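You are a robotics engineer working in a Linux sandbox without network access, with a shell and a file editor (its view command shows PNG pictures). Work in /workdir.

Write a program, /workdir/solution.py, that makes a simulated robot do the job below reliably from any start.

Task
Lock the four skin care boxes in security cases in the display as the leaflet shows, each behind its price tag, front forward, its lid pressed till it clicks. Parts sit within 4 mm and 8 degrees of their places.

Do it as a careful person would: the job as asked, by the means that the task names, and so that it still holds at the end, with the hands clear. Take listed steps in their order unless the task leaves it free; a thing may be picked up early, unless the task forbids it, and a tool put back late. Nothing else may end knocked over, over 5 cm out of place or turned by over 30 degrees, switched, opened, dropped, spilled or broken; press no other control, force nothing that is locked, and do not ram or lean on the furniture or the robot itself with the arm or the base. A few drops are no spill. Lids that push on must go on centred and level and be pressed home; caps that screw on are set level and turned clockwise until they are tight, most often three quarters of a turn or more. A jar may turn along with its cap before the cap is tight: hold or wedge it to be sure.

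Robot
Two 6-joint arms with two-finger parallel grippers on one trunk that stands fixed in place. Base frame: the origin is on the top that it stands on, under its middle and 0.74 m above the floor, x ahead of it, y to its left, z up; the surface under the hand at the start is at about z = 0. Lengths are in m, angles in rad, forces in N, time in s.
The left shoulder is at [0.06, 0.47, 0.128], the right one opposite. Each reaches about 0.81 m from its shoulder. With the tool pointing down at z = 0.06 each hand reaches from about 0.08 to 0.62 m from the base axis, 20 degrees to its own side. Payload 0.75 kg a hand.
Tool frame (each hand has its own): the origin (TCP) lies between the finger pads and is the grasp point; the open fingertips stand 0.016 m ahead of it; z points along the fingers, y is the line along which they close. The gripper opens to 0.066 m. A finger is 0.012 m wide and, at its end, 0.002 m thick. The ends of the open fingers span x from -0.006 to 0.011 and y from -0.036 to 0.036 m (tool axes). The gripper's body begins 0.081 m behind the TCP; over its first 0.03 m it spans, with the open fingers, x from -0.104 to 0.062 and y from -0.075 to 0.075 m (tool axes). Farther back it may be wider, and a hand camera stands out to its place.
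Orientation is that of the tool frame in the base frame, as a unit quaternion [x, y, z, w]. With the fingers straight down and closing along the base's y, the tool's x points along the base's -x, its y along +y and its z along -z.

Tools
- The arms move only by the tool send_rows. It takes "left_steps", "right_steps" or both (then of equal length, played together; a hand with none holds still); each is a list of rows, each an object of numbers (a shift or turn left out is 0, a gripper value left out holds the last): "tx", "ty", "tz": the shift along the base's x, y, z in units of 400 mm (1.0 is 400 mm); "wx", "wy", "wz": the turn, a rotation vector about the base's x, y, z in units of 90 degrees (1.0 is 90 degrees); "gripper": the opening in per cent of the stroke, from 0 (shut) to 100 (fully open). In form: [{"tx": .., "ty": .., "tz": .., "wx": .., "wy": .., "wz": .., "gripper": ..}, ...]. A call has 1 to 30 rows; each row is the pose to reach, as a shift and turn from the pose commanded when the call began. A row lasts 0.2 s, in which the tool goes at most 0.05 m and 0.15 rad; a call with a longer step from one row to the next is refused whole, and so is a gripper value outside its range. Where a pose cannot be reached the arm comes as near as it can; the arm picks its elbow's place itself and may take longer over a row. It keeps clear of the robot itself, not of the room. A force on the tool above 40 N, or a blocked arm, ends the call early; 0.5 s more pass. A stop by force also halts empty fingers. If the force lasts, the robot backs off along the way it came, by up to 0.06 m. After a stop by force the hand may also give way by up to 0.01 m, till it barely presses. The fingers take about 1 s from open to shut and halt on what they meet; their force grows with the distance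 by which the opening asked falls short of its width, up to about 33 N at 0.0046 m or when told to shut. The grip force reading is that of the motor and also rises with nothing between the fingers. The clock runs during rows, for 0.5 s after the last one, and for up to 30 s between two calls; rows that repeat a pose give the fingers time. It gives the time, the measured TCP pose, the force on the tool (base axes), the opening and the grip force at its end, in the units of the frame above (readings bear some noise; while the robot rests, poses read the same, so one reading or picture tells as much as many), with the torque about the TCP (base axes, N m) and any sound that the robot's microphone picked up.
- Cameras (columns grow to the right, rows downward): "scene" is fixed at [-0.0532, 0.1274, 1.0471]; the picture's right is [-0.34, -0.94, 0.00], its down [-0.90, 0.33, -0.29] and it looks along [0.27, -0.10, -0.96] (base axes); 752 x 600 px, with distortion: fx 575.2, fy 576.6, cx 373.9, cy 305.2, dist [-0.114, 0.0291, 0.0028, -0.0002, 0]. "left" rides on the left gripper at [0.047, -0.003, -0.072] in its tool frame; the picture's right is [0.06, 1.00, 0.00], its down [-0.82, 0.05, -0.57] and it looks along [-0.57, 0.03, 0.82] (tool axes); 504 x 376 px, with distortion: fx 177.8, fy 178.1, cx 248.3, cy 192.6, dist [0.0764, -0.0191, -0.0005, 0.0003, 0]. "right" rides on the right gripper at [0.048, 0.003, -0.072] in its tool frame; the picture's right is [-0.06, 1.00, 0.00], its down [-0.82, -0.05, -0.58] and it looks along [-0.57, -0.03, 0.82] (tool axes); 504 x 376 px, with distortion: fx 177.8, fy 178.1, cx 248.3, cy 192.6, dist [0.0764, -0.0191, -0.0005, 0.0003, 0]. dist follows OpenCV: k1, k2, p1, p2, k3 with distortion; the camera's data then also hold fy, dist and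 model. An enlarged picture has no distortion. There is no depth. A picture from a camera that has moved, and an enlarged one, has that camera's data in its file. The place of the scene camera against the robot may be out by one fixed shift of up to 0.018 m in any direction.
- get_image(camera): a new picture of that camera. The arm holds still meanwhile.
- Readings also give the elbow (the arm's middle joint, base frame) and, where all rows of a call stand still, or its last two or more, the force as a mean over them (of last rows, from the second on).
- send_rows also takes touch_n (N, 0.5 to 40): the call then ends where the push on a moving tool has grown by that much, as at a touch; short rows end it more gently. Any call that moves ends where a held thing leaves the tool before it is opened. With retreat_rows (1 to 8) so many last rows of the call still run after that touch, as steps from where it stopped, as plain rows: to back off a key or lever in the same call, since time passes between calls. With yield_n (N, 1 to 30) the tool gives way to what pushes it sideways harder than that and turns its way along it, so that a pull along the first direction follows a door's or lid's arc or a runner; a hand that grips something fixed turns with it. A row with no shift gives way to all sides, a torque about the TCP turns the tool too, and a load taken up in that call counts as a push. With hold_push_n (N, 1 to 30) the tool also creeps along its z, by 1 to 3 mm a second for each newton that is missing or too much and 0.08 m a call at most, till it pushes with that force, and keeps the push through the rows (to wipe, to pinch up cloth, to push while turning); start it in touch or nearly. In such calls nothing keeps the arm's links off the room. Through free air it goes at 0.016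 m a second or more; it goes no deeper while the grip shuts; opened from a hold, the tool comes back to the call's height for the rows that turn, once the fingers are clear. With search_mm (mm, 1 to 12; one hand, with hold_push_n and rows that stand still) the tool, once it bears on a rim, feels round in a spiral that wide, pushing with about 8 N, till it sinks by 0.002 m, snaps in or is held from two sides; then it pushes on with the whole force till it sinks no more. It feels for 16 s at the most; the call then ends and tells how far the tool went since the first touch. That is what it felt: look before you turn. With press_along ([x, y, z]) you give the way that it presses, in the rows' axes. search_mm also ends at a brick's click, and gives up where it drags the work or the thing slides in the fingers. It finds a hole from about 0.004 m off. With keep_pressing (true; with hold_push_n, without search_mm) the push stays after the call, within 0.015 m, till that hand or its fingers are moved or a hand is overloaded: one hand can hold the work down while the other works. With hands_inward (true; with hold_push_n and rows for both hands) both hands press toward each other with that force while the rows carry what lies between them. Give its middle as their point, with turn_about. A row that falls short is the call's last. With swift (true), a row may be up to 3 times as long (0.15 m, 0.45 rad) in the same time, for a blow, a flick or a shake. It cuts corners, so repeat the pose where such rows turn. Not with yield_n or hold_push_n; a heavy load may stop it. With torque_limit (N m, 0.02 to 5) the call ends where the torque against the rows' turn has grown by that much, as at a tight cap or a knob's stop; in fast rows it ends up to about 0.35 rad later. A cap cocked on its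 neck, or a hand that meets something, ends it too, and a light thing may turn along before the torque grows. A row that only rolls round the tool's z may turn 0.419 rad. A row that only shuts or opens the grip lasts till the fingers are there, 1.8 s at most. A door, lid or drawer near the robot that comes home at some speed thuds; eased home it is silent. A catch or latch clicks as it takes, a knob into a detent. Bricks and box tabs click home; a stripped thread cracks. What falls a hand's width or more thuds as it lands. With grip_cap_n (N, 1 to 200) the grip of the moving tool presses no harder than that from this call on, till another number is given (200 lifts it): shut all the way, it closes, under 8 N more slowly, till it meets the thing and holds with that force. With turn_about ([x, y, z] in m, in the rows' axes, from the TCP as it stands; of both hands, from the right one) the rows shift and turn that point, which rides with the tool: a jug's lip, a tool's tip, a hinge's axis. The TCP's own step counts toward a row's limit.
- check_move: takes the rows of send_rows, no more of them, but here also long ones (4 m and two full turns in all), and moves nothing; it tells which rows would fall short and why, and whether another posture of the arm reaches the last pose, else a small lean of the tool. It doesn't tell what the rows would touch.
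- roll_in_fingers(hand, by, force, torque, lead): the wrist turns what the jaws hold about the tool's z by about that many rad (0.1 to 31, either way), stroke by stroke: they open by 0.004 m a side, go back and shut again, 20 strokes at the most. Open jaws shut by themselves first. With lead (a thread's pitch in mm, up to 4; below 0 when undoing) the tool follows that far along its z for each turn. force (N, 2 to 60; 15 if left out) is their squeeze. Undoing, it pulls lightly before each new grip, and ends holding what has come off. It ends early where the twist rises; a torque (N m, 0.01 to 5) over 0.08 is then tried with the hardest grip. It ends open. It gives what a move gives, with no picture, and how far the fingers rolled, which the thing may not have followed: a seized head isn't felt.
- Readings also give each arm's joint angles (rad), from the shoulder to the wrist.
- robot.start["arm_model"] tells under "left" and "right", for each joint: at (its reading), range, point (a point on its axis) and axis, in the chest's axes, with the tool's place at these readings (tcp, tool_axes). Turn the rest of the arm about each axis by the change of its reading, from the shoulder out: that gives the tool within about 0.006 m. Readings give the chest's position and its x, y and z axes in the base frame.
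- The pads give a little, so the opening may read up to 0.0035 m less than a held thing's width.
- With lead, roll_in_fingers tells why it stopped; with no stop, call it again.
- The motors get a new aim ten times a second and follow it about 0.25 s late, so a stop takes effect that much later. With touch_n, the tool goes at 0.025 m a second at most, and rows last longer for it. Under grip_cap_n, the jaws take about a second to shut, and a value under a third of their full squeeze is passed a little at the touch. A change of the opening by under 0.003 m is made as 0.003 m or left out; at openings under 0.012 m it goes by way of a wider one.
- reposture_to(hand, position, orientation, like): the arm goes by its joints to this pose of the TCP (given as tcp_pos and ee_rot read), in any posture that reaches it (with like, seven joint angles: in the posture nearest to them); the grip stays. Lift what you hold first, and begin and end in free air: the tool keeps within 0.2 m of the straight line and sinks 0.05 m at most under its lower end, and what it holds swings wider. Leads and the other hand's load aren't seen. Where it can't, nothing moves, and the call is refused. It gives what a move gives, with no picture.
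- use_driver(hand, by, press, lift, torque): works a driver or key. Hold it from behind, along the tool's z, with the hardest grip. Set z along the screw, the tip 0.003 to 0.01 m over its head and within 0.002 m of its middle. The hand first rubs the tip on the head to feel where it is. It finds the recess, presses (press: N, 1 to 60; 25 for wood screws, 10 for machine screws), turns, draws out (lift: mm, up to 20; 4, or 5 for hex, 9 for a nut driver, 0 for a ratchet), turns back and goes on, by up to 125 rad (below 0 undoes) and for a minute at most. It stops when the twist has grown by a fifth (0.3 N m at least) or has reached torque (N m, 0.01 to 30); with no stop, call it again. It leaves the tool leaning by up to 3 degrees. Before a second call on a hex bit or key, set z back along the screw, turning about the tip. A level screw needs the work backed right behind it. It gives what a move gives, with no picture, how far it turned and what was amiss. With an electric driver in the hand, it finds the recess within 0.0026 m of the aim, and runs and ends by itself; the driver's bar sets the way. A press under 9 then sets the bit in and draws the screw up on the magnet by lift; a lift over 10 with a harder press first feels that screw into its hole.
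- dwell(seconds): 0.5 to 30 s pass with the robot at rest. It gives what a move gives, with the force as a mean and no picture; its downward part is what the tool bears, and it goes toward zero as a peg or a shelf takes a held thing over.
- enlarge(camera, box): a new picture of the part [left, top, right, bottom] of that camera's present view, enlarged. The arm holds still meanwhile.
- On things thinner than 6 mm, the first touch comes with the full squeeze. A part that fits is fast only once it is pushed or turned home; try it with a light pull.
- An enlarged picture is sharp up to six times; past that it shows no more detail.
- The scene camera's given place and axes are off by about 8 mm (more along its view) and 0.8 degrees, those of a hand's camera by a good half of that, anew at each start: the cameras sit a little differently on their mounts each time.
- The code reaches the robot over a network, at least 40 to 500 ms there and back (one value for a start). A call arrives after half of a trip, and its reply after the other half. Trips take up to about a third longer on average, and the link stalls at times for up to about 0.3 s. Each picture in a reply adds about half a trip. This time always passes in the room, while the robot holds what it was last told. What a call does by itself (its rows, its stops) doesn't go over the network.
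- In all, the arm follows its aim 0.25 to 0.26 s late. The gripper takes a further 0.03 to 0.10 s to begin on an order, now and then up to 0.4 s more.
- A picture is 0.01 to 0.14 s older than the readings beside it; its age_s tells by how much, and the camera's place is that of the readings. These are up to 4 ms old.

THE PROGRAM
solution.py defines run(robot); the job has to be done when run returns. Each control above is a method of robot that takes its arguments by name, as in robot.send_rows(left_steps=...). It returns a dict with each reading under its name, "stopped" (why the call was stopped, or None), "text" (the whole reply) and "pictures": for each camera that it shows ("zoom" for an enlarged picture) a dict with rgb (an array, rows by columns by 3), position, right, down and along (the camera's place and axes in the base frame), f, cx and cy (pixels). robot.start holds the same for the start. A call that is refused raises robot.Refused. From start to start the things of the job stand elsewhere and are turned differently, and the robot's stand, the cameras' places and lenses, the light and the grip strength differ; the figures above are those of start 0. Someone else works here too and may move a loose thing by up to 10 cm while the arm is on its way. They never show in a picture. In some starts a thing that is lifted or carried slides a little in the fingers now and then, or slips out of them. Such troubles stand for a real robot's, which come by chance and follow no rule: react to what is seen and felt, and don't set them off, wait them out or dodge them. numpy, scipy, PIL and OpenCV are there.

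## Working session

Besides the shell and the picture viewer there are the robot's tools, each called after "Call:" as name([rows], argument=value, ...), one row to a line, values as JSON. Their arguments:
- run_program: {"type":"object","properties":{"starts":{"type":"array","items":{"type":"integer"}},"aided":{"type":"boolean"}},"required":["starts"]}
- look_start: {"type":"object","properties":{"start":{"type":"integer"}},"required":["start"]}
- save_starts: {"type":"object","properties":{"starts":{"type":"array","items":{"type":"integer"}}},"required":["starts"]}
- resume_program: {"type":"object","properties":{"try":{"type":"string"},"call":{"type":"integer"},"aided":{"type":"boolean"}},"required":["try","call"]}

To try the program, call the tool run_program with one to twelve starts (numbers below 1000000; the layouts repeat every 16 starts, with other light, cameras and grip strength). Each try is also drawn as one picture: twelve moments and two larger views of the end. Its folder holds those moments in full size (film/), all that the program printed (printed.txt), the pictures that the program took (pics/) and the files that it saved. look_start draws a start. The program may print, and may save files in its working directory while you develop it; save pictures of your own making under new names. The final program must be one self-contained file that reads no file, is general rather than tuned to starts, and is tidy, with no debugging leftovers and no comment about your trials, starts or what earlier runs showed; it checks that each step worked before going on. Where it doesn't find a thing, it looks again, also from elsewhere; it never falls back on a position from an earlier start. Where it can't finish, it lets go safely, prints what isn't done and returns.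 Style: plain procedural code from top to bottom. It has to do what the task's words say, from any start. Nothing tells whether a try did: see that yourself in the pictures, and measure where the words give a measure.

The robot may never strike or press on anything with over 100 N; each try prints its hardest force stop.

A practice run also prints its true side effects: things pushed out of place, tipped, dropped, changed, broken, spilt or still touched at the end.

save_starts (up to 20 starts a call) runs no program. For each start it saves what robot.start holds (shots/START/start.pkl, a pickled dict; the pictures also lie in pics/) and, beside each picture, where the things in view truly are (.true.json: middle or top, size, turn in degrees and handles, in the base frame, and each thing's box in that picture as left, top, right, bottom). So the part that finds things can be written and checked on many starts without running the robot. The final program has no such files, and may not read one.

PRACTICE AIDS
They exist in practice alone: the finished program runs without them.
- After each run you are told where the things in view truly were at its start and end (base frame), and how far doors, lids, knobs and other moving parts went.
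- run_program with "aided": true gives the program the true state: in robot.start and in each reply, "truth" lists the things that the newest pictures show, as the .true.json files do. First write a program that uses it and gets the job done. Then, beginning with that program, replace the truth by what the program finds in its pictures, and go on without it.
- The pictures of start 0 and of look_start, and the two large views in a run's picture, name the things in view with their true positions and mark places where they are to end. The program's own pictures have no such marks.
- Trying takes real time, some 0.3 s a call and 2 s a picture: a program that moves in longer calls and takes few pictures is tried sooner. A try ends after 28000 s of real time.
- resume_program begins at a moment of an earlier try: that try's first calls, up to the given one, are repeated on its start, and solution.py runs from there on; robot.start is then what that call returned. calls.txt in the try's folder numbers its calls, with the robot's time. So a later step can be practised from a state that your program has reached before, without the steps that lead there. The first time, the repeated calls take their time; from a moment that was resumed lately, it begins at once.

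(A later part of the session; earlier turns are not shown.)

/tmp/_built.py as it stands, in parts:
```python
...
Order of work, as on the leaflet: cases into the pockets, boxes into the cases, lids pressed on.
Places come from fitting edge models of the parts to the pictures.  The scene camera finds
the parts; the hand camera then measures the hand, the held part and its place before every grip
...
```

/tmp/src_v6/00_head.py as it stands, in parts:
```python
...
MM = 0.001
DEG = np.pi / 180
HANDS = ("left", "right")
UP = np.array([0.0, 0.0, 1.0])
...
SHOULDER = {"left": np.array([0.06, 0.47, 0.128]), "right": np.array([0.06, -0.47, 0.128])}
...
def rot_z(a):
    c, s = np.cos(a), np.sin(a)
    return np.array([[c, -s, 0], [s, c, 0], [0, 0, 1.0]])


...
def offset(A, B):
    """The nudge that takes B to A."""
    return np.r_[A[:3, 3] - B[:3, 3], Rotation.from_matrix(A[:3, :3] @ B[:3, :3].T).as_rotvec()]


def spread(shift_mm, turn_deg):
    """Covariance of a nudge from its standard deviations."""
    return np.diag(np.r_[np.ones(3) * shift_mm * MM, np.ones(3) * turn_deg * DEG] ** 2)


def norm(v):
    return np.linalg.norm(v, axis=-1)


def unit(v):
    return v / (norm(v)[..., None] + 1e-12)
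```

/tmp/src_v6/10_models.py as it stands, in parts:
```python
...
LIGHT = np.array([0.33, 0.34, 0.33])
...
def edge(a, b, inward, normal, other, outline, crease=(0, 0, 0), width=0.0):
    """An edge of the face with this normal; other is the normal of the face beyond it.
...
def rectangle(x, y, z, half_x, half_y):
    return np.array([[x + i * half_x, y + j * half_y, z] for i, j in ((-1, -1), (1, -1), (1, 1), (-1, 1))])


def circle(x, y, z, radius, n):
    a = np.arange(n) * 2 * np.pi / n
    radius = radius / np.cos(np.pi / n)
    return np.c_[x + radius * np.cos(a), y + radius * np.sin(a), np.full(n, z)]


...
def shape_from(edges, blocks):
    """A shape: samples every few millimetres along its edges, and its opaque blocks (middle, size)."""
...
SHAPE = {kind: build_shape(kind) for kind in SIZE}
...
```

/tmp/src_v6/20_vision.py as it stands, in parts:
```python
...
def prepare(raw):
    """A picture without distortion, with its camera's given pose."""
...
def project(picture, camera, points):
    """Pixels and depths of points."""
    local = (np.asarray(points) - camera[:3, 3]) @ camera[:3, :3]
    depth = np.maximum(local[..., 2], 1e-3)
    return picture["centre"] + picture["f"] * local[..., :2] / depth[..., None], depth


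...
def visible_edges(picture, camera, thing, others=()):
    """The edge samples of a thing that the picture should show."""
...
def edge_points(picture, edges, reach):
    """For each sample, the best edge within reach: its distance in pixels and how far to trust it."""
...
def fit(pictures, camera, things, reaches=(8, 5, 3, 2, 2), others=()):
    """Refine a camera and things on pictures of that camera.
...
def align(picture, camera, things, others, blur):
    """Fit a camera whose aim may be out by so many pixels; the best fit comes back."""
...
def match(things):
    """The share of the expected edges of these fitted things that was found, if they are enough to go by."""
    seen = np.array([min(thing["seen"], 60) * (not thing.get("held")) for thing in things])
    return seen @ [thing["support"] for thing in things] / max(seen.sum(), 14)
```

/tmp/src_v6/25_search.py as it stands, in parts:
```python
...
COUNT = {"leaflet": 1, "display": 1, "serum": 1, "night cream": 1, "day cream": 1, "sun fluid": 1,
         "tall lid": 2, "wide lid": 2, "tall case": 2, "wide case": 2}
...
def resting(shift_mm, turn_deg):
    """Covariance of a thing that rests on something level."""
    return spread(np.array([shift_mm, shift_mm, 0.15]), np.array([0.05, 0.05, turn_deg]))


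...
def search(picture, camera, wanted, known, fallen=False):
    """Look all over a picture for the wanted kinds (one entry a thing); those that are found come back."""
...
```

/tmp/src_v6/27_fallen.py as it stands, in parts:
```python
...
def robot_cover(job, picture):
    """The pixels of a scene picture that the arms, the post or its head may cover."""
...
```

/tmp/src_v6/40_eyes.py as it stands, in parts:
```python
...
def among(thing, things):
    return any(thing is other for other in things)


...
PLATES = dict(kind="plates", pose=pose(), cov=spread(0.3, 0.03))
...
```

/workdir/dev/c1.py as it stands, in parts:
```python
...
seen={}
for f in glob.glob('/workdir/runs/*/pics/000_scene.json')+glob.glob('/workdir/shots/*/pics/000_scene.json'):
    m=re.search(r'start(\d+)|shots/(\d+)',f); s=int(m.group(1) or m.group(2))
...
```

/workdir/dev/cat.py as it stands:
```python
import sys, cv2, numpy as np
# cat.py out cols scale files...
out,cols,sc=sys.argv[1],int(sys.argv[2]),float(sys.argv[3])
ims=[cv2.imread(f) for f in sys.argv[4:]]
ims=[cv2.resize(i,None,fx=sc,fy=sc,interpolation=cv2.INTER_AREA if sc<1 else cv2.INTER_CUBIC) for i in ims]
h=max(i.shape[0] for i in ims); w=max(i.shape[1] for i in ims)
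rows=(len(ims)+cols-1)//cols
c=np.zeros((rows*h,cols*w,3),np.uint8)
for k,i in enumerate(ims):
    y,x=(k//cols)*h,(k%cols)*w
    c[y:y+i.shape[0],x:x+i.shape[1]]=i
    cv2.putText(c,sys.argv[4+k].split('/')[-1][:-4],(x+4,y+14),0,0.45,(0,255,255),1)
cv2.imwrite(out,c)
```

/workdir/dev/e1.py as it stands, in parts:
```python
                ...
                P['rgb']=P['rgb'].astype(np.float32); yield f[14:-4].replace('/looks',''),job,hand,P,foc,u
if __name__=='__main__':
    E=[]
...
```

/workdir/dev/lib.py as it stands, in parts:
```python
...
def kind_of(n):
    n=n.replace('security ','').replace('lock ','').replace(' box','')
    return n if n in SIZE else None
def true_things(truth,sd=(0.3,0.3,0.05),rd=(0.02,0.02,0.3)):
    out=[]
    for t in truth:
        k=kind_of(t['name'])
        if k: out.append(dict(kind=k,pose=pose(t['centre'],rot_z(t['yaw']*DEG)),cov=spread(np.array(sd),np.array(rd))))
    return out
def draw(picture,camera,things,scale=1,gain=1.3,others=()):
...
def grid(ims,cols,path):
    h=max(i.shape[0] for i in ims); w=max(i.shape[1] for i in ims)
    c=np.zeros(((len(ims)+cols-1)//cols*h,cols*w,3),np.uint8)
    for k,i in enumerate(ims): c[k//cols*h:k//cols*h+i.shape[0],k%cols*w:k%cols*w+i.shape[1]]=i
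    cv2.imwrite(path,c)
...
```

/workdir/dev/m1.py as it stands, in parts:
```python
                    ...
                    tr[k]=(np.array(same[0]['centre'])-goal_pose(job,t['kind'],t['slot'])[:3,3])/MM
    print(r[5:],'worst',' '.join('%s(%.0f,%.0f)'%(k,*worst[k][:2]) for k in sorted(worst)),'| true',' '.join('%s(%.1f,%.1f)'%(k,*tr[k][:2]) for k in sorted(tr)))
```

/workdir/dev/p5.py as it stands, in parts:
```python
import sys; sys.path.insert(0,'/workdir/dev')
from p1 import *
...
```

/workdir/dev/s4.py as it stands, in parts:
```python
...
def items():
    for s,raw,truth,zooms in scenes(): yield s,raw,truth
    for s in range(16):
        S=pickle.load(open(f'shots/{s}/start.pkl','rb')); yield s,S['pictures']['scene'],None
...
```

View /workdir/view/odd1.png

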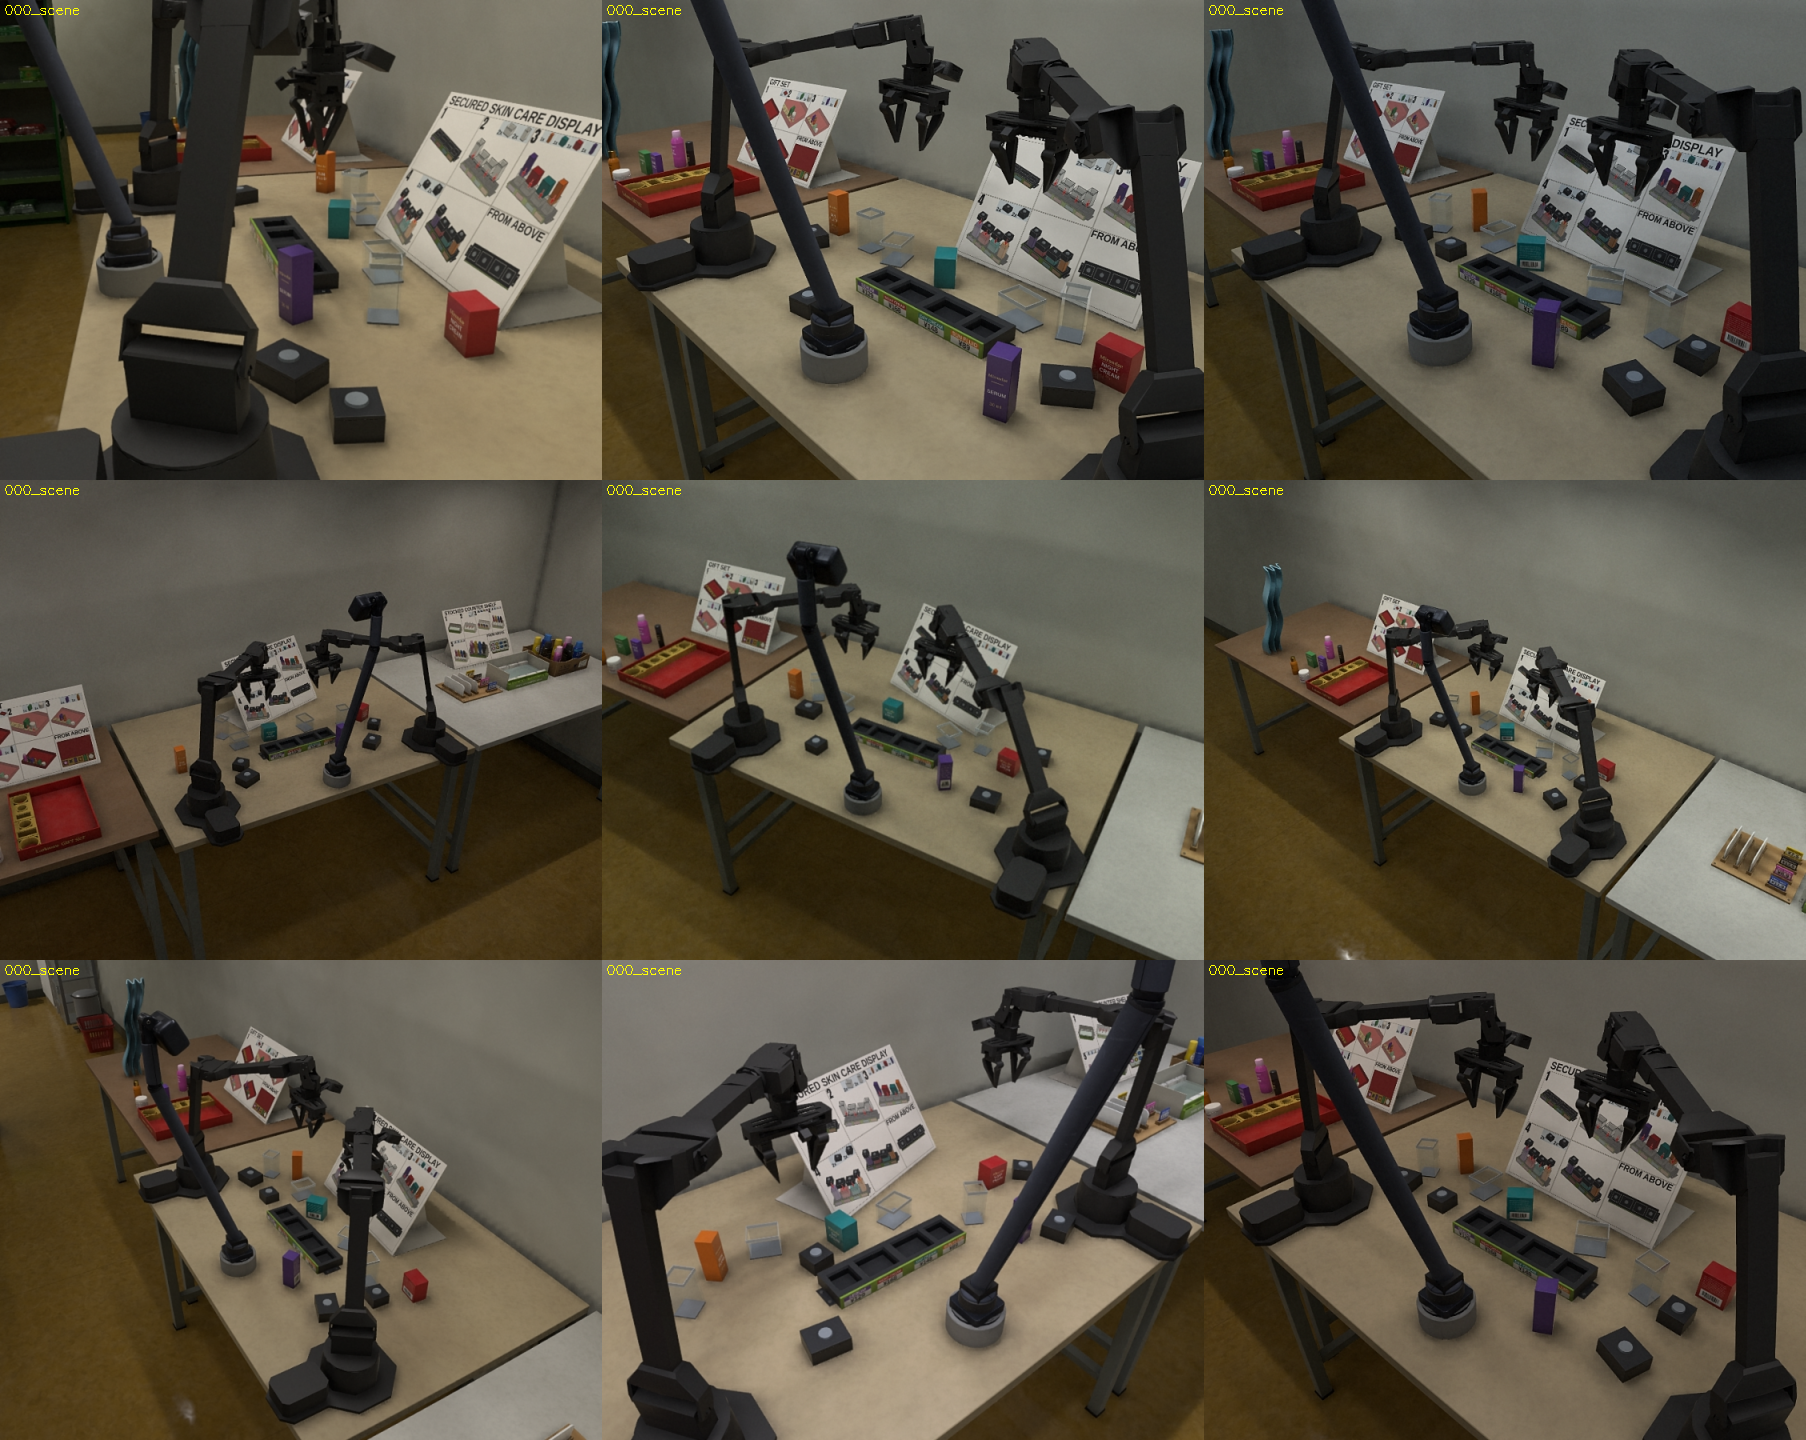

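```bash
cd /workdir; cat shots/223/pics/000_scene.true.json | head -c 900; echo; python - <<'E'
import pickle
s=pickle.load(open('/workdir/shots/223/start.pkl','rb')); print(s.keys()); print({k:(v if k!='rgb' else v.shape) for k,v in s['pictures']['scene'].items()})
E
cat > dev/o1.py <<'E'
import sys; sys.path.insert(0,'/workdir/dev')
from lib import *
import multiprocessing as mp
def truths(s):
    out={}
    for c in ('scene','left','right'):
        j=json.load(open('/workdir/shots/%d/pics/000_%s.true.json'%(s,c))); j=j if isinstance(j,list) else j.get('things',j)
        for t in j:
            if kind_of(t['name']): out[(t['name'],tuple(np.round(t['centre'],3)))]=dict(t,scene=out.get((t['name'],tuple(np.round(t['centre'],3))),{}).get('scene',c=='scene'))
    return list(out.values())
def starts(n=None):
    S=[int(f.split('/')[-1]) for f in glob.glob('/workdir/shots/*')]
    S.sort(key=lambda s:-json.load(open('/workdir/shots/%d/pics/000_scene.json'%s))['along'][2]); return S[:n]
def report(s,things,extra=''):
    T=truths(s); errs=[]; miss=[]; used=[]
    for t in T:
        k=kind_of(t['name'])
        if k=='leaflet': continue
        c=[f for f in things if f['kind']==k and norm(f['pose'][:2,3]-t['centre'][:2])<0.04]
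        if c: errs.append((c[0]['pose'][:2,3]-t['centre'][:2])/MM); used.append(c[0])
        else: miss.append(''.join(w[0] for w in k.split())+('' if t['scene'] else '(hid)'))
    false=['%s(%.0f,%.0f)'%(''.join(w[0] for w in f['kind'].split()),*(f['pose'][:2,3]/MM)) for f in things if f['kind'] not in('display','leaflet') and not among(f,used)]
    D=[f for f in things if f['kind']=='display']; errs=np.array(errs).reshape(-1,2)
    el=np.degrees(np.arcsin(-json.load(open('/workdir/shots/%d/pics/000_scene.json'%s))['along'][2]))
    return '%d el%.0f n%d mean%s max%.0f D%s L%d miss %s false %s %s'%(s,el,len(errs),errs.mean(0).round(0) if len(errs) else '',norm(errs).max() if len(errs) else 0,(D[0]['pose'][:2,3]/MM).round(0) if D else None,any(f['kind']=='leaflet' for f in things),miss,false,extra)
def one(s):
    st=pickle.load(open('/workdir/shots/%d/start.pkl'%s,'rb')); t0=time.time()
    picture=prepare(st['pictures']['scene'])
    given=dict(pose=picture['given'],cov=spread(12,0.8))
    camera,plates=align(picture,given,[PLATES],[],45); m=match(plates)
    camera=camera if m>0.4 else given
    things=search(picture,camera,[k for k in COUNT for _ in range(COUNT[k])],[])
    for reaches in ((5,3,2,2),(8,5,3,2,2)):
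        camera,(_,*things)=fit([picture],dict(given,pose=camera['pose'],prior=given['pose']),[PLATES]+[dict(t,cov=resting(10,5)) for t in things],reaches)
    return report(s,[t for t in things if t['support']>0.5],'plates %.2f %.0fs'%(m,time.time()-t0))
if __name__=='__main__':
    cv2.setNumThreads(1)
    with mp.Pool(2) as p:
        for r in p.imap(one,starts(int(sys.argv[1]))): print(r,flush=True)
E
OMP_NUM_THREADS=1 python dev/o1.py 40
```

```text
{"time_s": 0.0, "things": [{"name": "tall security case", "centre": [0.467, 0.302, 0.043], "size": [0.042, 0.042, 0.086], "yaw": -45.0, "tilt": 0, "foot_top_z": [0.0, 0.086], "box": [426, 210, 460, 266]}, {"name": "serum box", "centre": [0.219, -0.17, 0.049], "size": [0.034, 0.034, 0.098], "yaw": -69.0, "tilt": 0, "foot_top_z": [0.0, 0.098], "box": [347, 305, 392, 407]}, {"name": "wide security case", "centre": [0.461, 0.217, 0.025], "size": [0.064, 0.048, 0.05], "yaw": -100.0, "tilt": 0, "foot_top_z": [0.0, 0.05], "box": [439, 241, 476, 283]}, {"name": "night cream box", "centre": [0.408, -0.298, 0.031], "size": [0.056, 0.04, 0.062], "yaw": -90.0, "tilt": 0, "foot_top_z": [0.0, 0.062], "box": [554, 362, 625, 449]}, {"name": "wide security case", "centre": [0.386, -0.065, 0.025], "size": [0.064, 0.048, 0.05], "yaw": -93.0, "tilt": 0, "foot_top_z": [0.0, 0.05], "box": [452, 298, 507, 356]
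dict_keys(['stopped', 'text', 'clock', 'left_tcp_pos', 'left_ee_rot', 'left_force', 'left_moment', 'left_width', 'left_grip_force', 'left_joint angles', 'left_elbow', 'right_tcp_pos', 'right_ee_rot', 'right_force', 'right_moment', 'right_width', 'right_grip_force', 'right_joint angles', 'right_elbow', 'chest position', 'chest axes', 'pictures', 'arm_model'])
{'position': array([ 0.0553, -0.8748,  0.3613]), 'right': array([ 0.9689, -0.2476,  0.    ]), 'down': array([-0.0804, -0.3147, -0.9458]), 'along': array([ 0.2342,  0.9163, -0.3248]), 'f': 731.6, 'cx': 373.9, 'cy': 305.2, 'fy': 733.4, 'dist': array([-0.114 ,  0.0291,  0.0028, -0.0002,  0.    ]), 'model': 'radial', 'age_s': 0.025, 'rgb': (600, 752, 3)}
223 el19 n7 mean[19. 19.] max40 DNone L1 miss ['tc', 'wc', 'sf', 'tl', 'wl'] false ['sf(476,507)', 'tc(489,337)'] plates 0.37 3s
299 el24 n10 mean[-3. -0.] max5 D[211.   9.] L0 miss ['wl', 'tl'] false [] plates 0.41 3s
330 el24 n9 mean[-4. -1.] max5 D[211.   9.] L0 miss ['tc', 'nc', 'wl'] false [] plates 0.39 3s
356 el29 n0 mean max0 DNone L1 miss ['tc', 's', 'wc', 'nc', 'wc', 'dc', 'tc', 'sf', 'tl', 'wl', 'wl', 'tl'] false ['s(229,-140)', 'nc(384,-340)', 'dc(427,78)', 'sf(378,467)', 'wl(183,-255)', 'tl(294,-343)', 'tl(285,267)', 'wl(195,281)', 'wc(439,-96)', 'tc(540,235)'] plates 0.40 2s
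279 el34 n11 mean[ 0. -1.] max8 DNone L1 miss ['wc'] false [] plates 0.51 2s
218 el34 n11 mean[-3. -2.] max6 D[206.   7.] L1 miss ['tc'] false [] plates 0.48 2s
282 el34 n10 mean[-2. -0.] max5 D[214.  10.] L0 miss ['wc', 'tc'] false [] plates 0.61 3s
209 el35 n10 mean[-8.  0.] max13 D[206.  10.] L0 miss ['tc', 's'] false [] plates 0.48 3s
298 el35 n12 mean[-3.  2.] max6 D[212.  12.] L1 miss [] false [] plates 0.50 3s
250 el36 n11 mean[-11.   6.] max21 D[204.  14.] L0 miss ['nc'] false [] plates 0.42 3s
202 el36 n10 mean[-9. -3.] max18 D[205.   8.] L0 miss ['wc', 'tl'] false [] plates 0.43 3s
207 el36 n9 mean[-1.  2.] max4 D[263.  62.] L0 miss ['wc', 'nc', 'tl'] false [] plates 0.46 3s
240 el37 n0 mean max0 D[252. -26.] L0 miss ['tc', 's', 'wc', 'nc', 'wc', 'dc', 'tc', 'sf', 'tl', 'wl', 'wl', 'tl'] false ['s(172,-218)', 'nc(463,-299)', 'dc(374,64)', 'wl(239,307)', 'tl(103,160)', 'tl(307,-473)', 'wl(105,-328)', 'wc(413,164)', 'tc(280,-274)', 'wc(427,-78)', 'tc(418,288)'] plates 0.26 3s
346 el37 n11 mean[-10.  -3.] max19 D[204.   8.] L0 miss ['tl'] false [] plates 0.37 3s
288 el37 n11 mean[ 6. -2.] max8 D[221.   8.] L1 miss ['sf'] false [] plates 0.29 3s
235 el37 n10 mean[-8.  3.] max17 D[203.  12.] L1 miss ['tc', 'tl'] false [] plates 0.51 2s
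315 el38 n10 mean[-2.  1.] max5 D[211.  11.] L1 miss ['tc', 'tl'] false [] plates 0.61 2s
244 el39 n10 mean[-3. -2.] max5 D[261.   9.] L0 miss ['tc', 'wc'] false [] plates 0.48 3s
211 el40 n10 mean[ 1. -2.] max6 DNone L1 miss ['wc', 'tl'] false [] plates 0.65 3s
264 el41 n9 mean[1. 5.] max9 DNone L1 miss ['wc', 'dc', 'tc'] false ['wc(566,566)'] plates 0.63 2s
260 el41 n11 mean[-3. -1.] max4 DNone L1 miss ['tl'] false [] plates 0.57 3s
274 el42 n11 mean[-7.  4.] max12 D[257.  13.] L0 miss ['wl'] false [] plates 0.52 3s
215 el42 n11 mean[2. 1.] max6 D[266.  61.] L1 miss [] false [] plates 0.57 3s
285 el44 n11 mean[-5.  9.] max17 D[259. -31.] L1 miss ['wc'] false [] plates 0.52 2s
359 el45 n9 mean[-1. -1.] max4 DNone L1 miss ['tc', 'wc', 'tc'] false [] plates 0.61 2s
1 el45 n11 mean[-1. -2.] max5 D[213.   8.] L1 miss ['wl'] false [] plates 0.58 3s
347 el45 n11 mean[-2. -0.] max4 D[212.  10.] L0 miss ['wl'] false [] plates 0.37 3s
278 el46 n9 mean[ 0. -0.] max3 DNone L1 miss ['wc', 'wc', 'dc'] false [] plates 0.64 3s
336 el47 n10 mean[-0.  1.] max8 D[214.  10.] L1 miss ['wc', 'tc'] false [] plates 0.65 2s
227 el47 n11 mean[0. 2.] max7 D[265.  62.] L1 miss ['wc'] false [] plates 0.72 2s
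331 el47 n11 mean[-1. -0.] max4 D[213.  10.] L1 miss ['wc'] false [] plates 0.68 2s
221 el47 n11 mean[-1. -1.] max4 D[264. -41.] L1 miss ['wc'] false [] plates 0.59 2s
311 el48 n11 mean[-1.  3.] max5 D[264.  63.] L0 miss ['tl'] false [] plates 0.64 3s
259 el50 n9 mean[-0.  1.] max4 DNone L1 miss ['wc', 'dc', 'tc'] false [] plates 0.67 2s
327 el50 n8 mean[ 1. -3.] max5 D[265.  58.] L1 miss ['wc', 'tc', 'tl', 'tl'] false [] plates 0.71 2s
313 el51 n11 mean[-1. -2.] max3 D[264. -42.] L0 miss ['sf'] false [] plates 0.59 3s
263 el52 n10 mean[ 0. -1.] max3 DNone L1 miss ['wc', 'tc'] false [] plates 0.77 2s
224 el52 n9 mean[-1.  0.] max3 D[213.  10.] L1 miss ['tc', 'wc', 'tc'] false [] plates 0.76 2s
325 el53 n11 mean[0. 2.] max5 D[264.  61.] L1 miss ['wc'] false [] plates 0.74 3s
266 el55 n10 mean[-1. -0.] max4 D[214.  10.] L1 miss ['wc', 'tl'] false [] plates 0.82 2s
```

```bash
cd /workdir; python - <<'E'
L=[l.split() for l in open('runs/024_start113/calls.txt')]
m={'send_rows':'S','get_image':'I','enlarge':'E','check_move':'c','reposture_to':'R'}
s='';
for i,l in enumerate(L):
    if i%60==0: s+='\n%s t=%s '%(l[0],l[1])
    s+=m.get(l[3],'?')
print(s)
E
ls runs/024_start113/pics/*.png | xargs -n1 basename | sed 's/.png//; s/_right/r/; s/_left/l/; s/_scene/S/; s/_zoom/z/' | sort -n | tr '\n' ' '
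```

```text
1 t=3.1 RRIEEEEEEEIEEEEESISSSISSSSISSSSISSSSISSSISISSISISISISISSSISS
61 t=130.6 SSIEEEEEEESISEEEEEESISIEEEEEEEEEEESISSISSSISSSSISSSSISSSSISS
121 t=307.8 SSIccccSSSSISISSISISISISISSSIccccSISISSISISISSSIccSSISISISSI
181 t=385.2 SISISISSSIcccccSISISSISISISSSIcccccSSSISISISSISISISISISSSIcc
241 t=451.6 SSSISISISSISISISISSSIccSSSSISISSISISISSSIccccccccccccccccccc
301 t=508.6 cccccccccccccccccccccccccSSSSISISSISISISISISISISSSSIcccccccc
361 t=547.0 cccccccccccccccccccccSSSISISISSSISISISISISSSSIccccccccSSSISS
421 t=610.0 SIEEEEEEESISSISISSISISISISISISISISSSSIcccccccccccccccccccccc
481 t=655.3 cccccccSSSISISSISSIcccccccccccccccccccccccccSSISSSIccccccSSI
541 t=703.9 SISSSISSSISSISISSSSSRSSRIEEEEESISccccccccIEEEEEEESSISScccccc
601 t=832.3 ccIEEEEEEESSISSccccccccIEEEEEEESSISSccccccccIEEEEEEESSISSccc
661 t=971.7 cccccIEEEEEEESISccccccccIEEEEEEESSISSIEEEEEEESSISS
000S 000l 000r 004S 005z 006z 007z 008z 009z 010z 011z 012S 013z 014z 015z 016z 017z 020l 026l 033r 040l 047r 053l 055l 059l 061l 063l 065l 068l 072l 079S 080z 081z 082z 083z 084z 085z 086z 089l 091z 092z 093z 094z 095z 096z 099r 101S 102z 103z 104z 105z 106z 107z 108z 109z 110z 112z 113z 115l 119r 124l 130r 136l 142r 148l 158r 160r 163r 166r 168r 170r 172r 176r 182r 184r 188r 190r 192r 196r 201l 204l 206l 209l 211l 213l 215l 219l 227l 229l 232l 234l 236l 240l 250r 252r 254r 257r 259r 261r 263r 266r 270r 276l 278l 280l 284l 286l 288l 290l 294l 301r 304r 307r 309r 311r 315r 365l 367l 370l 372l 374l 376l 378l 380l 382l 387l 421r 423r 425r 429r 431r 433r 435r 437r 443r 455l 459S 460z 461z 462z 463z 464z 465z 466z 468l 471l 473l 476l 478l 480l 482l 485l 487l 489l 491l 496l 529r 531r 534r 538r 566r 570r 579r 581r 585r 590r 593r 595r 605S 606z 607z 608z 609z 610z 612r 623S 624z 625z 626z 627z 628z 629z 630z 633r 645S 646z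 647z 648z 649z 650z 651z 652z 655r 667S 668z 669z 670z 671z 672z 673z 674z 677r 689S 690z 691z 692z 693z 694z 695z 696z 699r 710S 711z 712z 713z 714z 715z 716z 717z 719r 729S 730z 731z 732z 733z 734z 735z 736z 739r 742S 743z 744z 745z 746z 747z 748z 749z 752r 
```

```bash
cd /workdir; python dev/cat.py view/a.png 4 0.9 $(for n in 529 531 534 538 566 570 579 581 585 590 593 595 612 633 655 752; do echo runs/024_start113/pics/${n}_right.png; done)
```

```text
(no output)
```

View /workdir/view/a.png

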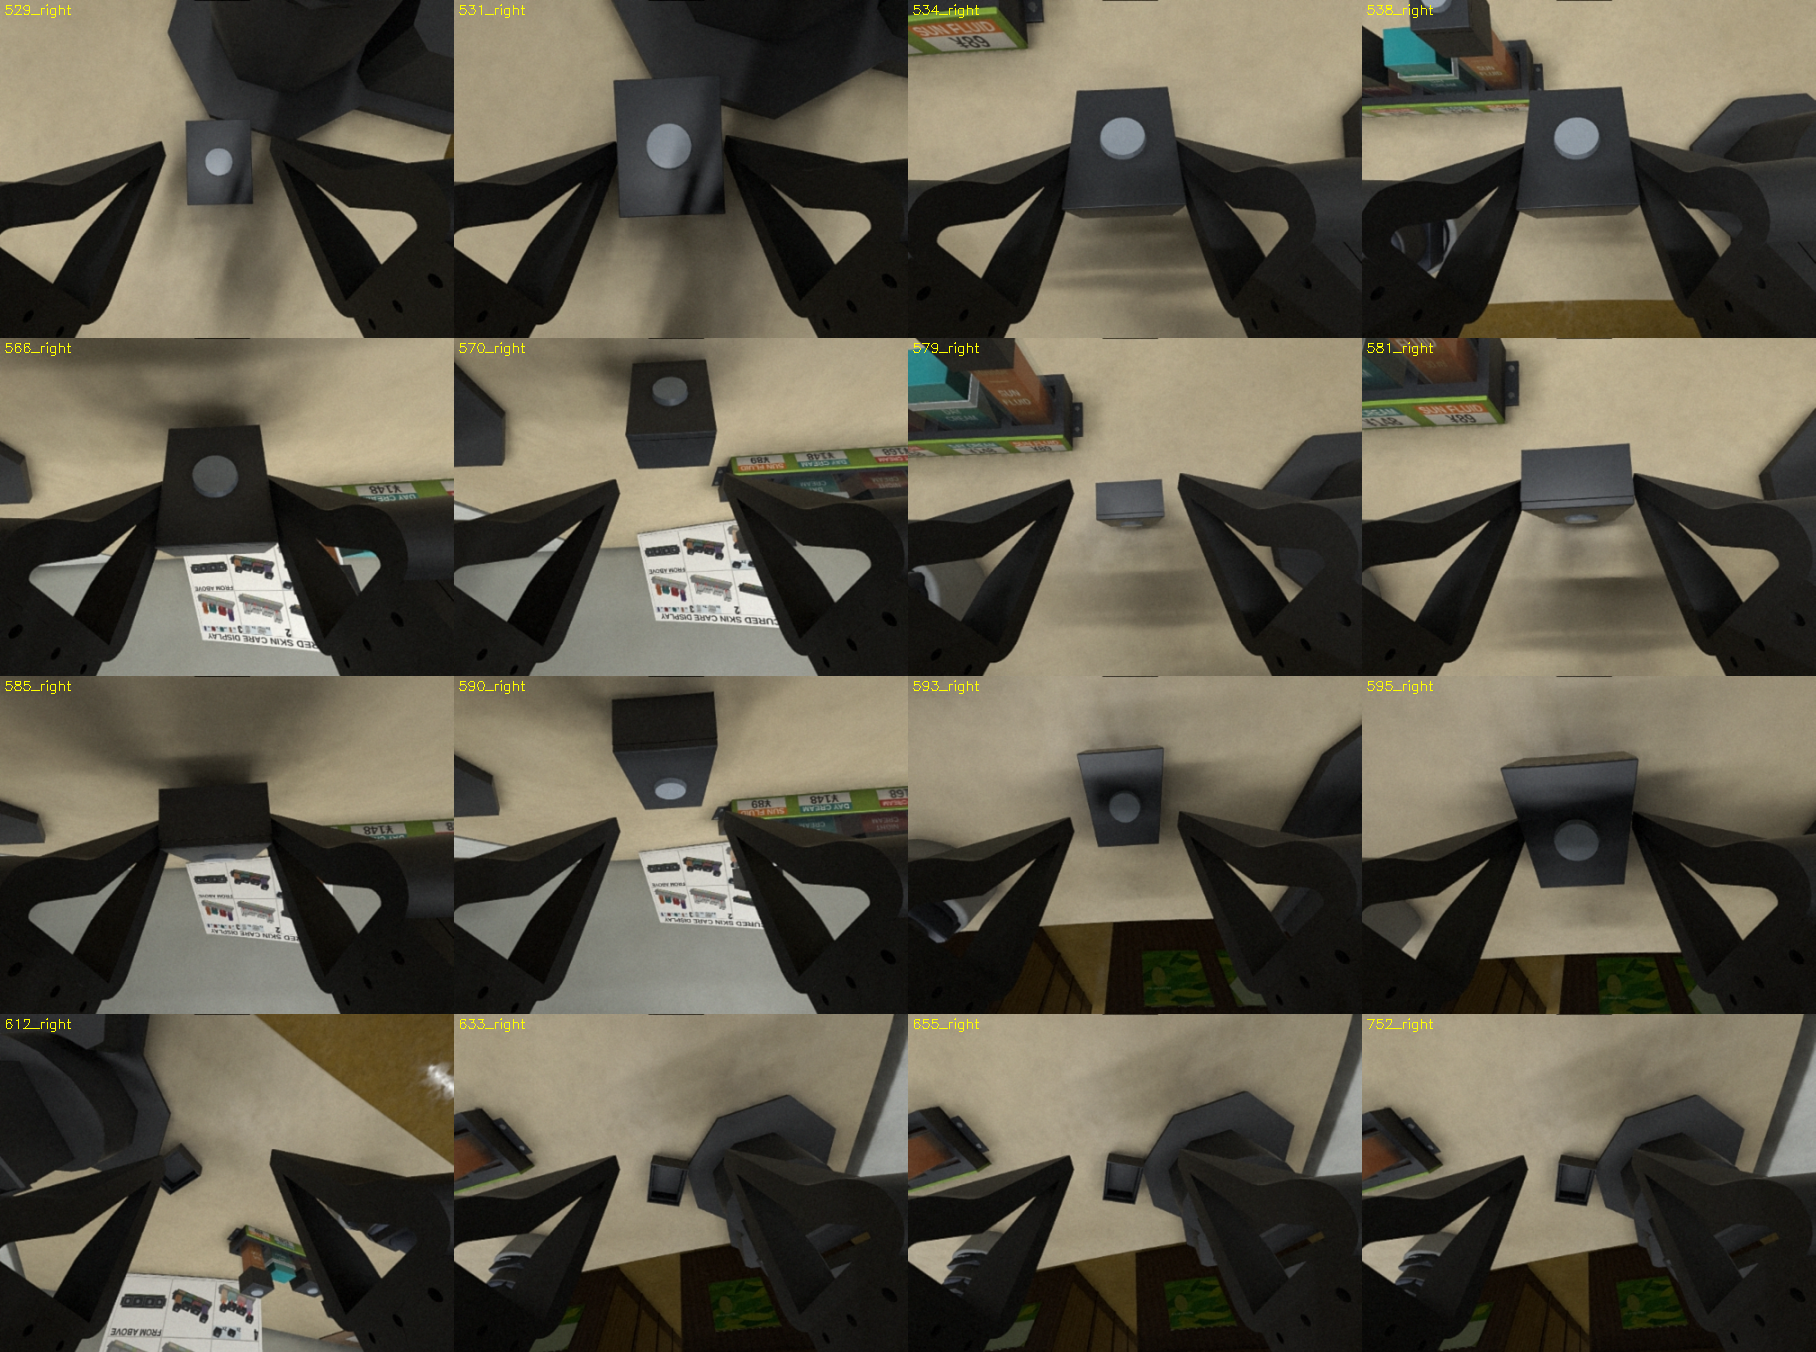

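```bash
cd /workdir; cat > dev/o2.py <<'E'
import sys; sys.path.insert(0,'/workdir/dev')
from o1 import *
def true_camera(s):
    st=pickle.load(open('/workdir/shots/%d/start.pkl'%s,'rb')); P=prepare(st['pictures']['scene'])
    T=true_things([t for t in truths(s) if t['scene'] and 'leaflet' not in t['name']],(0.3,0.3,0.05),(0.02,0.02,0.3))
    cam,f=align(P,dict(pose=P['given'],cov=spread(12,0.8)),T,[],45)
    cam,f=fit([P],dict(pose=cam['pose'],prior=P['given'],cov=spread(12,0.8)),T,(3,2,2))
    return st,P,cam,match(f)
def crop(P,cam,c,r,polys,px=600):
    uv,d=project(P,cam,c); R=r*P['f']/d; k=px/2/R
    M=np.array([[k,0,px/2-k*uv[0]],[0,k,px/2-k*uv[1]]]); im=cv2.warpAffine(np.clip((P['rgb']/255)**0.6*300,0,255).astype(np.uint8)[:,:,::-1],M,(px,px),flags=cv2.INTER_CUBIC)
    for poly,col in polys:
        u=project(P,cam,poly)[0]*k+M[:,2]
        for p in u: cv2.circle(im,tuple(np.rint(p*16).astype(int)),30,col,-1,cv2.LINE_AA,4)
    return im
if __name__=='__main__':
    ims=[]
    for s,c in ((299,'left'),(209,'right'),(298,'left'),(299,'post'),(223,'post'),(240,'post')):
        st,P,cam,m=true_camera(s); print(s,m,fmt(offset(cam['pose'],P['given'])))
        o=np.zeros(3) if c=='post' else SHOULDER[c]*[1,1,0]
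        polys=[(circle(0,0,z,102.3*MM,8)@rot_z(112.5*DEG)+o,col) for z,col in ((0,(0,255,0)),(0.01,(0,0,255)))] if c!='post' else [(circle(0,0,z,0.045,24),col) for z,col in ((0,(0,255,0)),(0.04,(0,0,255)))]
        if c!='post': polys+=[(rectangle(-0.145,0,z,0.06,0.05)+o,col) for z,col in ((0,(255,255,0)),(0.04,(255,0,255)))]+[(circle(0,0,0.07,0.065,24)+o,(0,255,255))]
        ims.append(crop(P,cam['pose'],o+(np.array([-0.04,0,0.04]) if c!='post' else UP*0.04),0.19 if c!='post' else 0.08,polys))
    grid(ims,3,'view/a.png')
E
python dev/o2.py
```

```text
299 0.7459900460548994 [ -2.8  -1.6   4.4 | 0.18 -0.28  0.31]
209 0.7970118475048932 [  7.9 -16.8   1.7 | 0.24  0.19  0.07]
298 0.844274774873445 [ -5.1  17.7   8.3 |-0.31 -0.05 -1.00]
299 0.7459900460548994 [ -2.8  -1.6   4.4 | 0.18 -0.28  0.31]
223 0.7320217099521875 [ -4.1  11.3   1.2 |-0.72  0.64  0.13]
240 0.7845489014169856 [ -3.7  13.8 -12.7 | 0.36  0.92 -0.07]/workdir/dev/o2.py:11: RuntimeWarning: invalid value encountered in power
  M=np.array([[k,0,px/2-k*uv[0]],[0,k,px/2-k*uv[1]]]); im=cv2.warpAffine(np.clip((P['rgb']/255)**0.6*300,0,255).astype(np.uint8)[:,:,::-1],M,(px,px),flags=cv2.INTER_CUBIC)
/workdir/dev/o2.py:11: RuntimeWarning: invalid value encountered in cast
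  M=np.array([[k,0,px/2-k*uv[0]],[0,k,px/2-k*uv[1]]]); im=cv2.warpAffine(np.clip((P['rgb']/255)**0.6*300,0,255).astype(np.uint8)[:,:,::-1],M,(px,px),flags=cv2.INTER_CUBIC)
```

View /workdir/view/a.png

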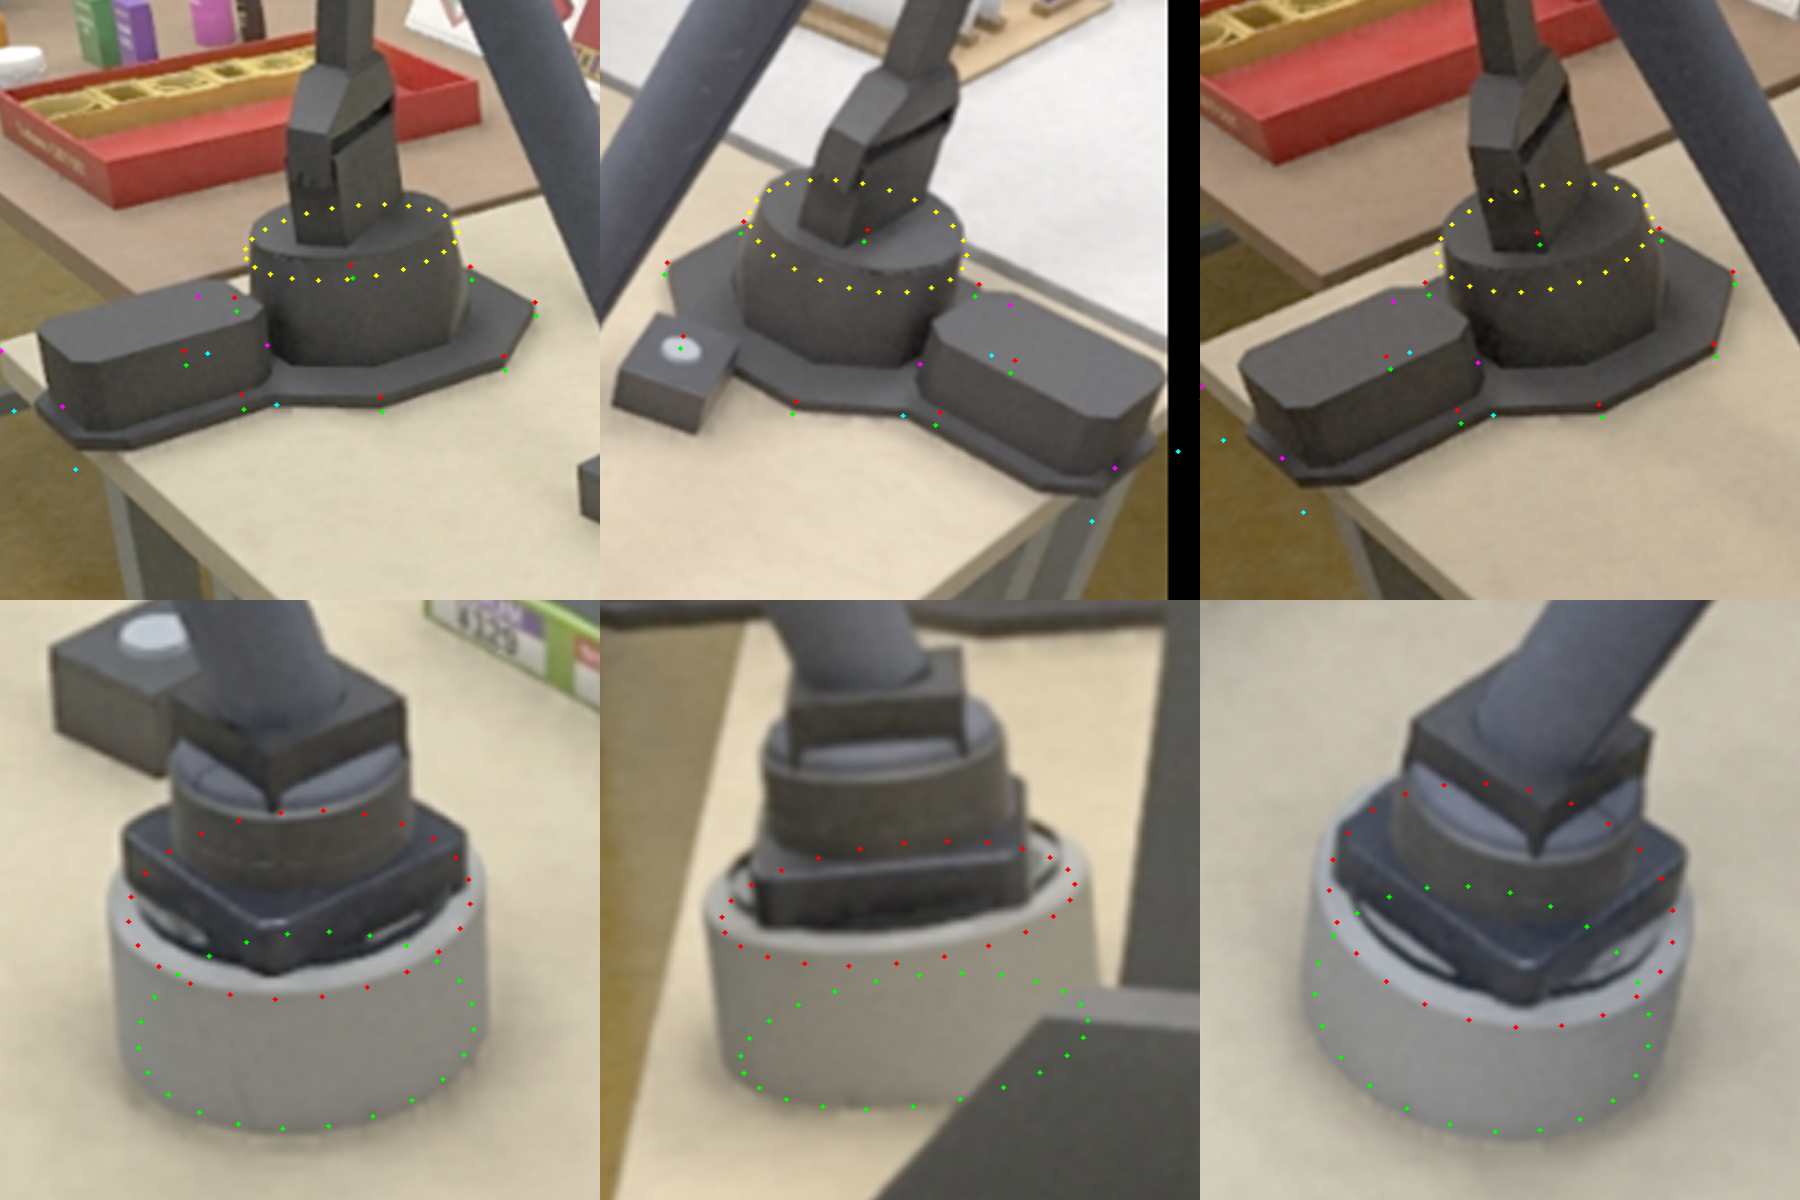

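```bash
cd /workdir; cat > dev/o3.py <<'E'
import sys; sys.path.insert(0,'/workdir/dev')
from o2 import *
def prism_edges(corners, low, high, colour):
    edges=[]
    for a,b in zip(corners,np.roll(corners,-1,axis=0)):
        out=unit(np.cross(b-a,UP))
        edges+=[edge(a+UP*high,b+UP*high,-out,UP,out,colour),edge(a+UP*low,b+UP*low,UP,out,-UP,colour)]
    return edges
def mirrored(half): return np.array([(x,y,0) for x,y in half]+[(x,-y,0) for x,y in half[::-1]])*MM
def model(p):
    plate=mirrored([(p['a'],p['b']),(p['b'],p['a']),(-p['b'],p['a']),(-p['n'],p['w']),(-p['r1'],p['w']),(-p['r2'],p['w2'])])
    box=mirrored([(-p['f2'],p['bw2']),(-p['f1'],p['bw']),(-p['b1'],p['bw']),(-p['b2'],p['bw2'])])
    E=[];B=[];G=[]
    for h in HANDS:
        o=SHOULDER[h]*[1,1,0]
        e=prism_edges(plate+o,0,p['t']*MM,-LIGHT); E+=e; G+=['plate%d%s'%(min(i//2,(10-i//2)%12),'tb'[i%2]) for i in range(len(e))]
        e=prism_edges(box+o,0,p['h']*MM,-LIGHT)[::2]; E+=e; G+=['box%d'%min(i,(6-i)%8) for i in range(len(e))]
        B+=[(o+UP*0.04,np.array([0.125,0.125,0.08])),(o+(-0.125,0,0.024),np.array([0.1,0.065,0.048]))]
    e=prism_edges(circle(0,0,0,p['R']*MM,16),0,0,np.array(p['col']))[1::2]; E+=e; G+=['post']*len(e)
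    return shape_from(E,B),G
p=dict(a=94.5,b=39.1,n=84,w=50,r1=180,r2=197,w2=33,t=8,f2=68,f1=80,b1=172,b2=185,bw=40,bw2=28,h=55,R=50,col=(-0.8,-0.3,0.3))
if __name__=='__main__':
    p.update(eval('dict(%s)'%''.join(sys.argv[1:])))
    SHAPE['plates'],G=model(p); G=np.array(G)
    try: D=pickle.load(open('/tmp/o3.pkl','rb'))
    except: D=[(s,)+true_camera(s) for s in starts(60)]; pickle.dump(D,open('/tmp/o3.pkl','wb'))
    acc={}; ims=[]
    for s,st,P,cam,m in D:
        job=dict(reply=st,scene=cam); P['free']&=1-robot_cover(job,P)
        T=true_things([t for t in truths(s) if t['scene'] and 'leaflet' not in t['name']],(0.3,0.3,0.05),(0.02,0.02,0.3))
        cam,f=fit([P],dict(pose=cam['pose'],prior=P['given'],cov=spread(12,0.8)),[PLATES]+T,(4,3,2,2))
        e=visible_edges(P,cam['pose'],PLATES,T); d,tr=edge_points(P,e,3); k=e['sure']
        for g,dd,t in zip(G[e['number'][k]],(d*e['depth']/P['f']/MM)[k],tr[k]): acc.setdefault(g,[]).append((dd,t))
        if s in(299,209,356,282):
            im=draw(P,cam['pose'],[PLATES],3,1.6,T)
            for h in HANDS:
                uv,dp=project(P,cam['pose'],SHOULDER[h]*[1,1,0]+(-0.04,0,0.02)); r=int(0.18*P['f']/dp*3)
                ims.append(cv2.resize(cv2.getRectSubPix(im,(2*r,2*r),tuple(map(float,uv*3))),(440,440),interpolation=cv2.INTER_AREA))
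    for g in sorted(acc):
        a=np.array(acc[g]); ok=a[:,1]>0.5; print(g,len(a),'trust %.2f'%ok.mean(),'inward mm',np.percentile(a[ok,0],[25,50,75]).round(1) if ok.any() else '')
    grid(ims,4,'view/a.png')
E
python dev/o3.py
```

```text
box0 275 trust 0.37 inward mm [0.6 3.  4.2]
box1 1676 trust 0.78 inward mm [-1.  -0.5 -0.2]
box2 187 trust 0.56 inward mm [-4.3 -3.7 -3.1]
box3 144 trust 0.31 inward mm [-4.8 -4.3 -3.9]
box7 951 trust 0.04 inward mm [-3.5  5.1  6.5]
plate0b 1154 trust 0.40 inward mm [-6.8 -6.2 -5.8]
plate0t 598 trust 0.31 inward mm [-7.8 -7.1 -6.3]
plate11t 985 trust 0.37 inward mm [-7.8 -7.4 -7.3]
plate1b 1584 trust 0.51 inward mm [-5.4 -4.3 -3.6]
plate1t 428 trust 0.11 inward mm [-8.  -7.5 -7.4]
plate2b 1257 trust 0.54 inward mm [-5.2 -4.6 -3.4]
plate2t 436 trust 0.36 inward mm [-7.2 -7.  -6.9]
plate3b 1643 trust 0.96 inward mm [-4.7 -3.2 -1.9]
plate3t 496 trust 0.38 inward mm [-5.6 -5.2 -4.7]
plate4b 332 trust 0.98 inward mm [0.2 0.7 1.4]
plate4t 310 trust 0.58 inward mm [-0.7  0.2  4.5]
plate5b 851 trust 0.98 inward mm [-0.3 -0.1  0.2]
plate5t 177 trust 0.88 inward mm [-0.7 -0.3 -0.1]
post 1651 trust 1.00 inward mm [0.2 0.5 0.8]
```

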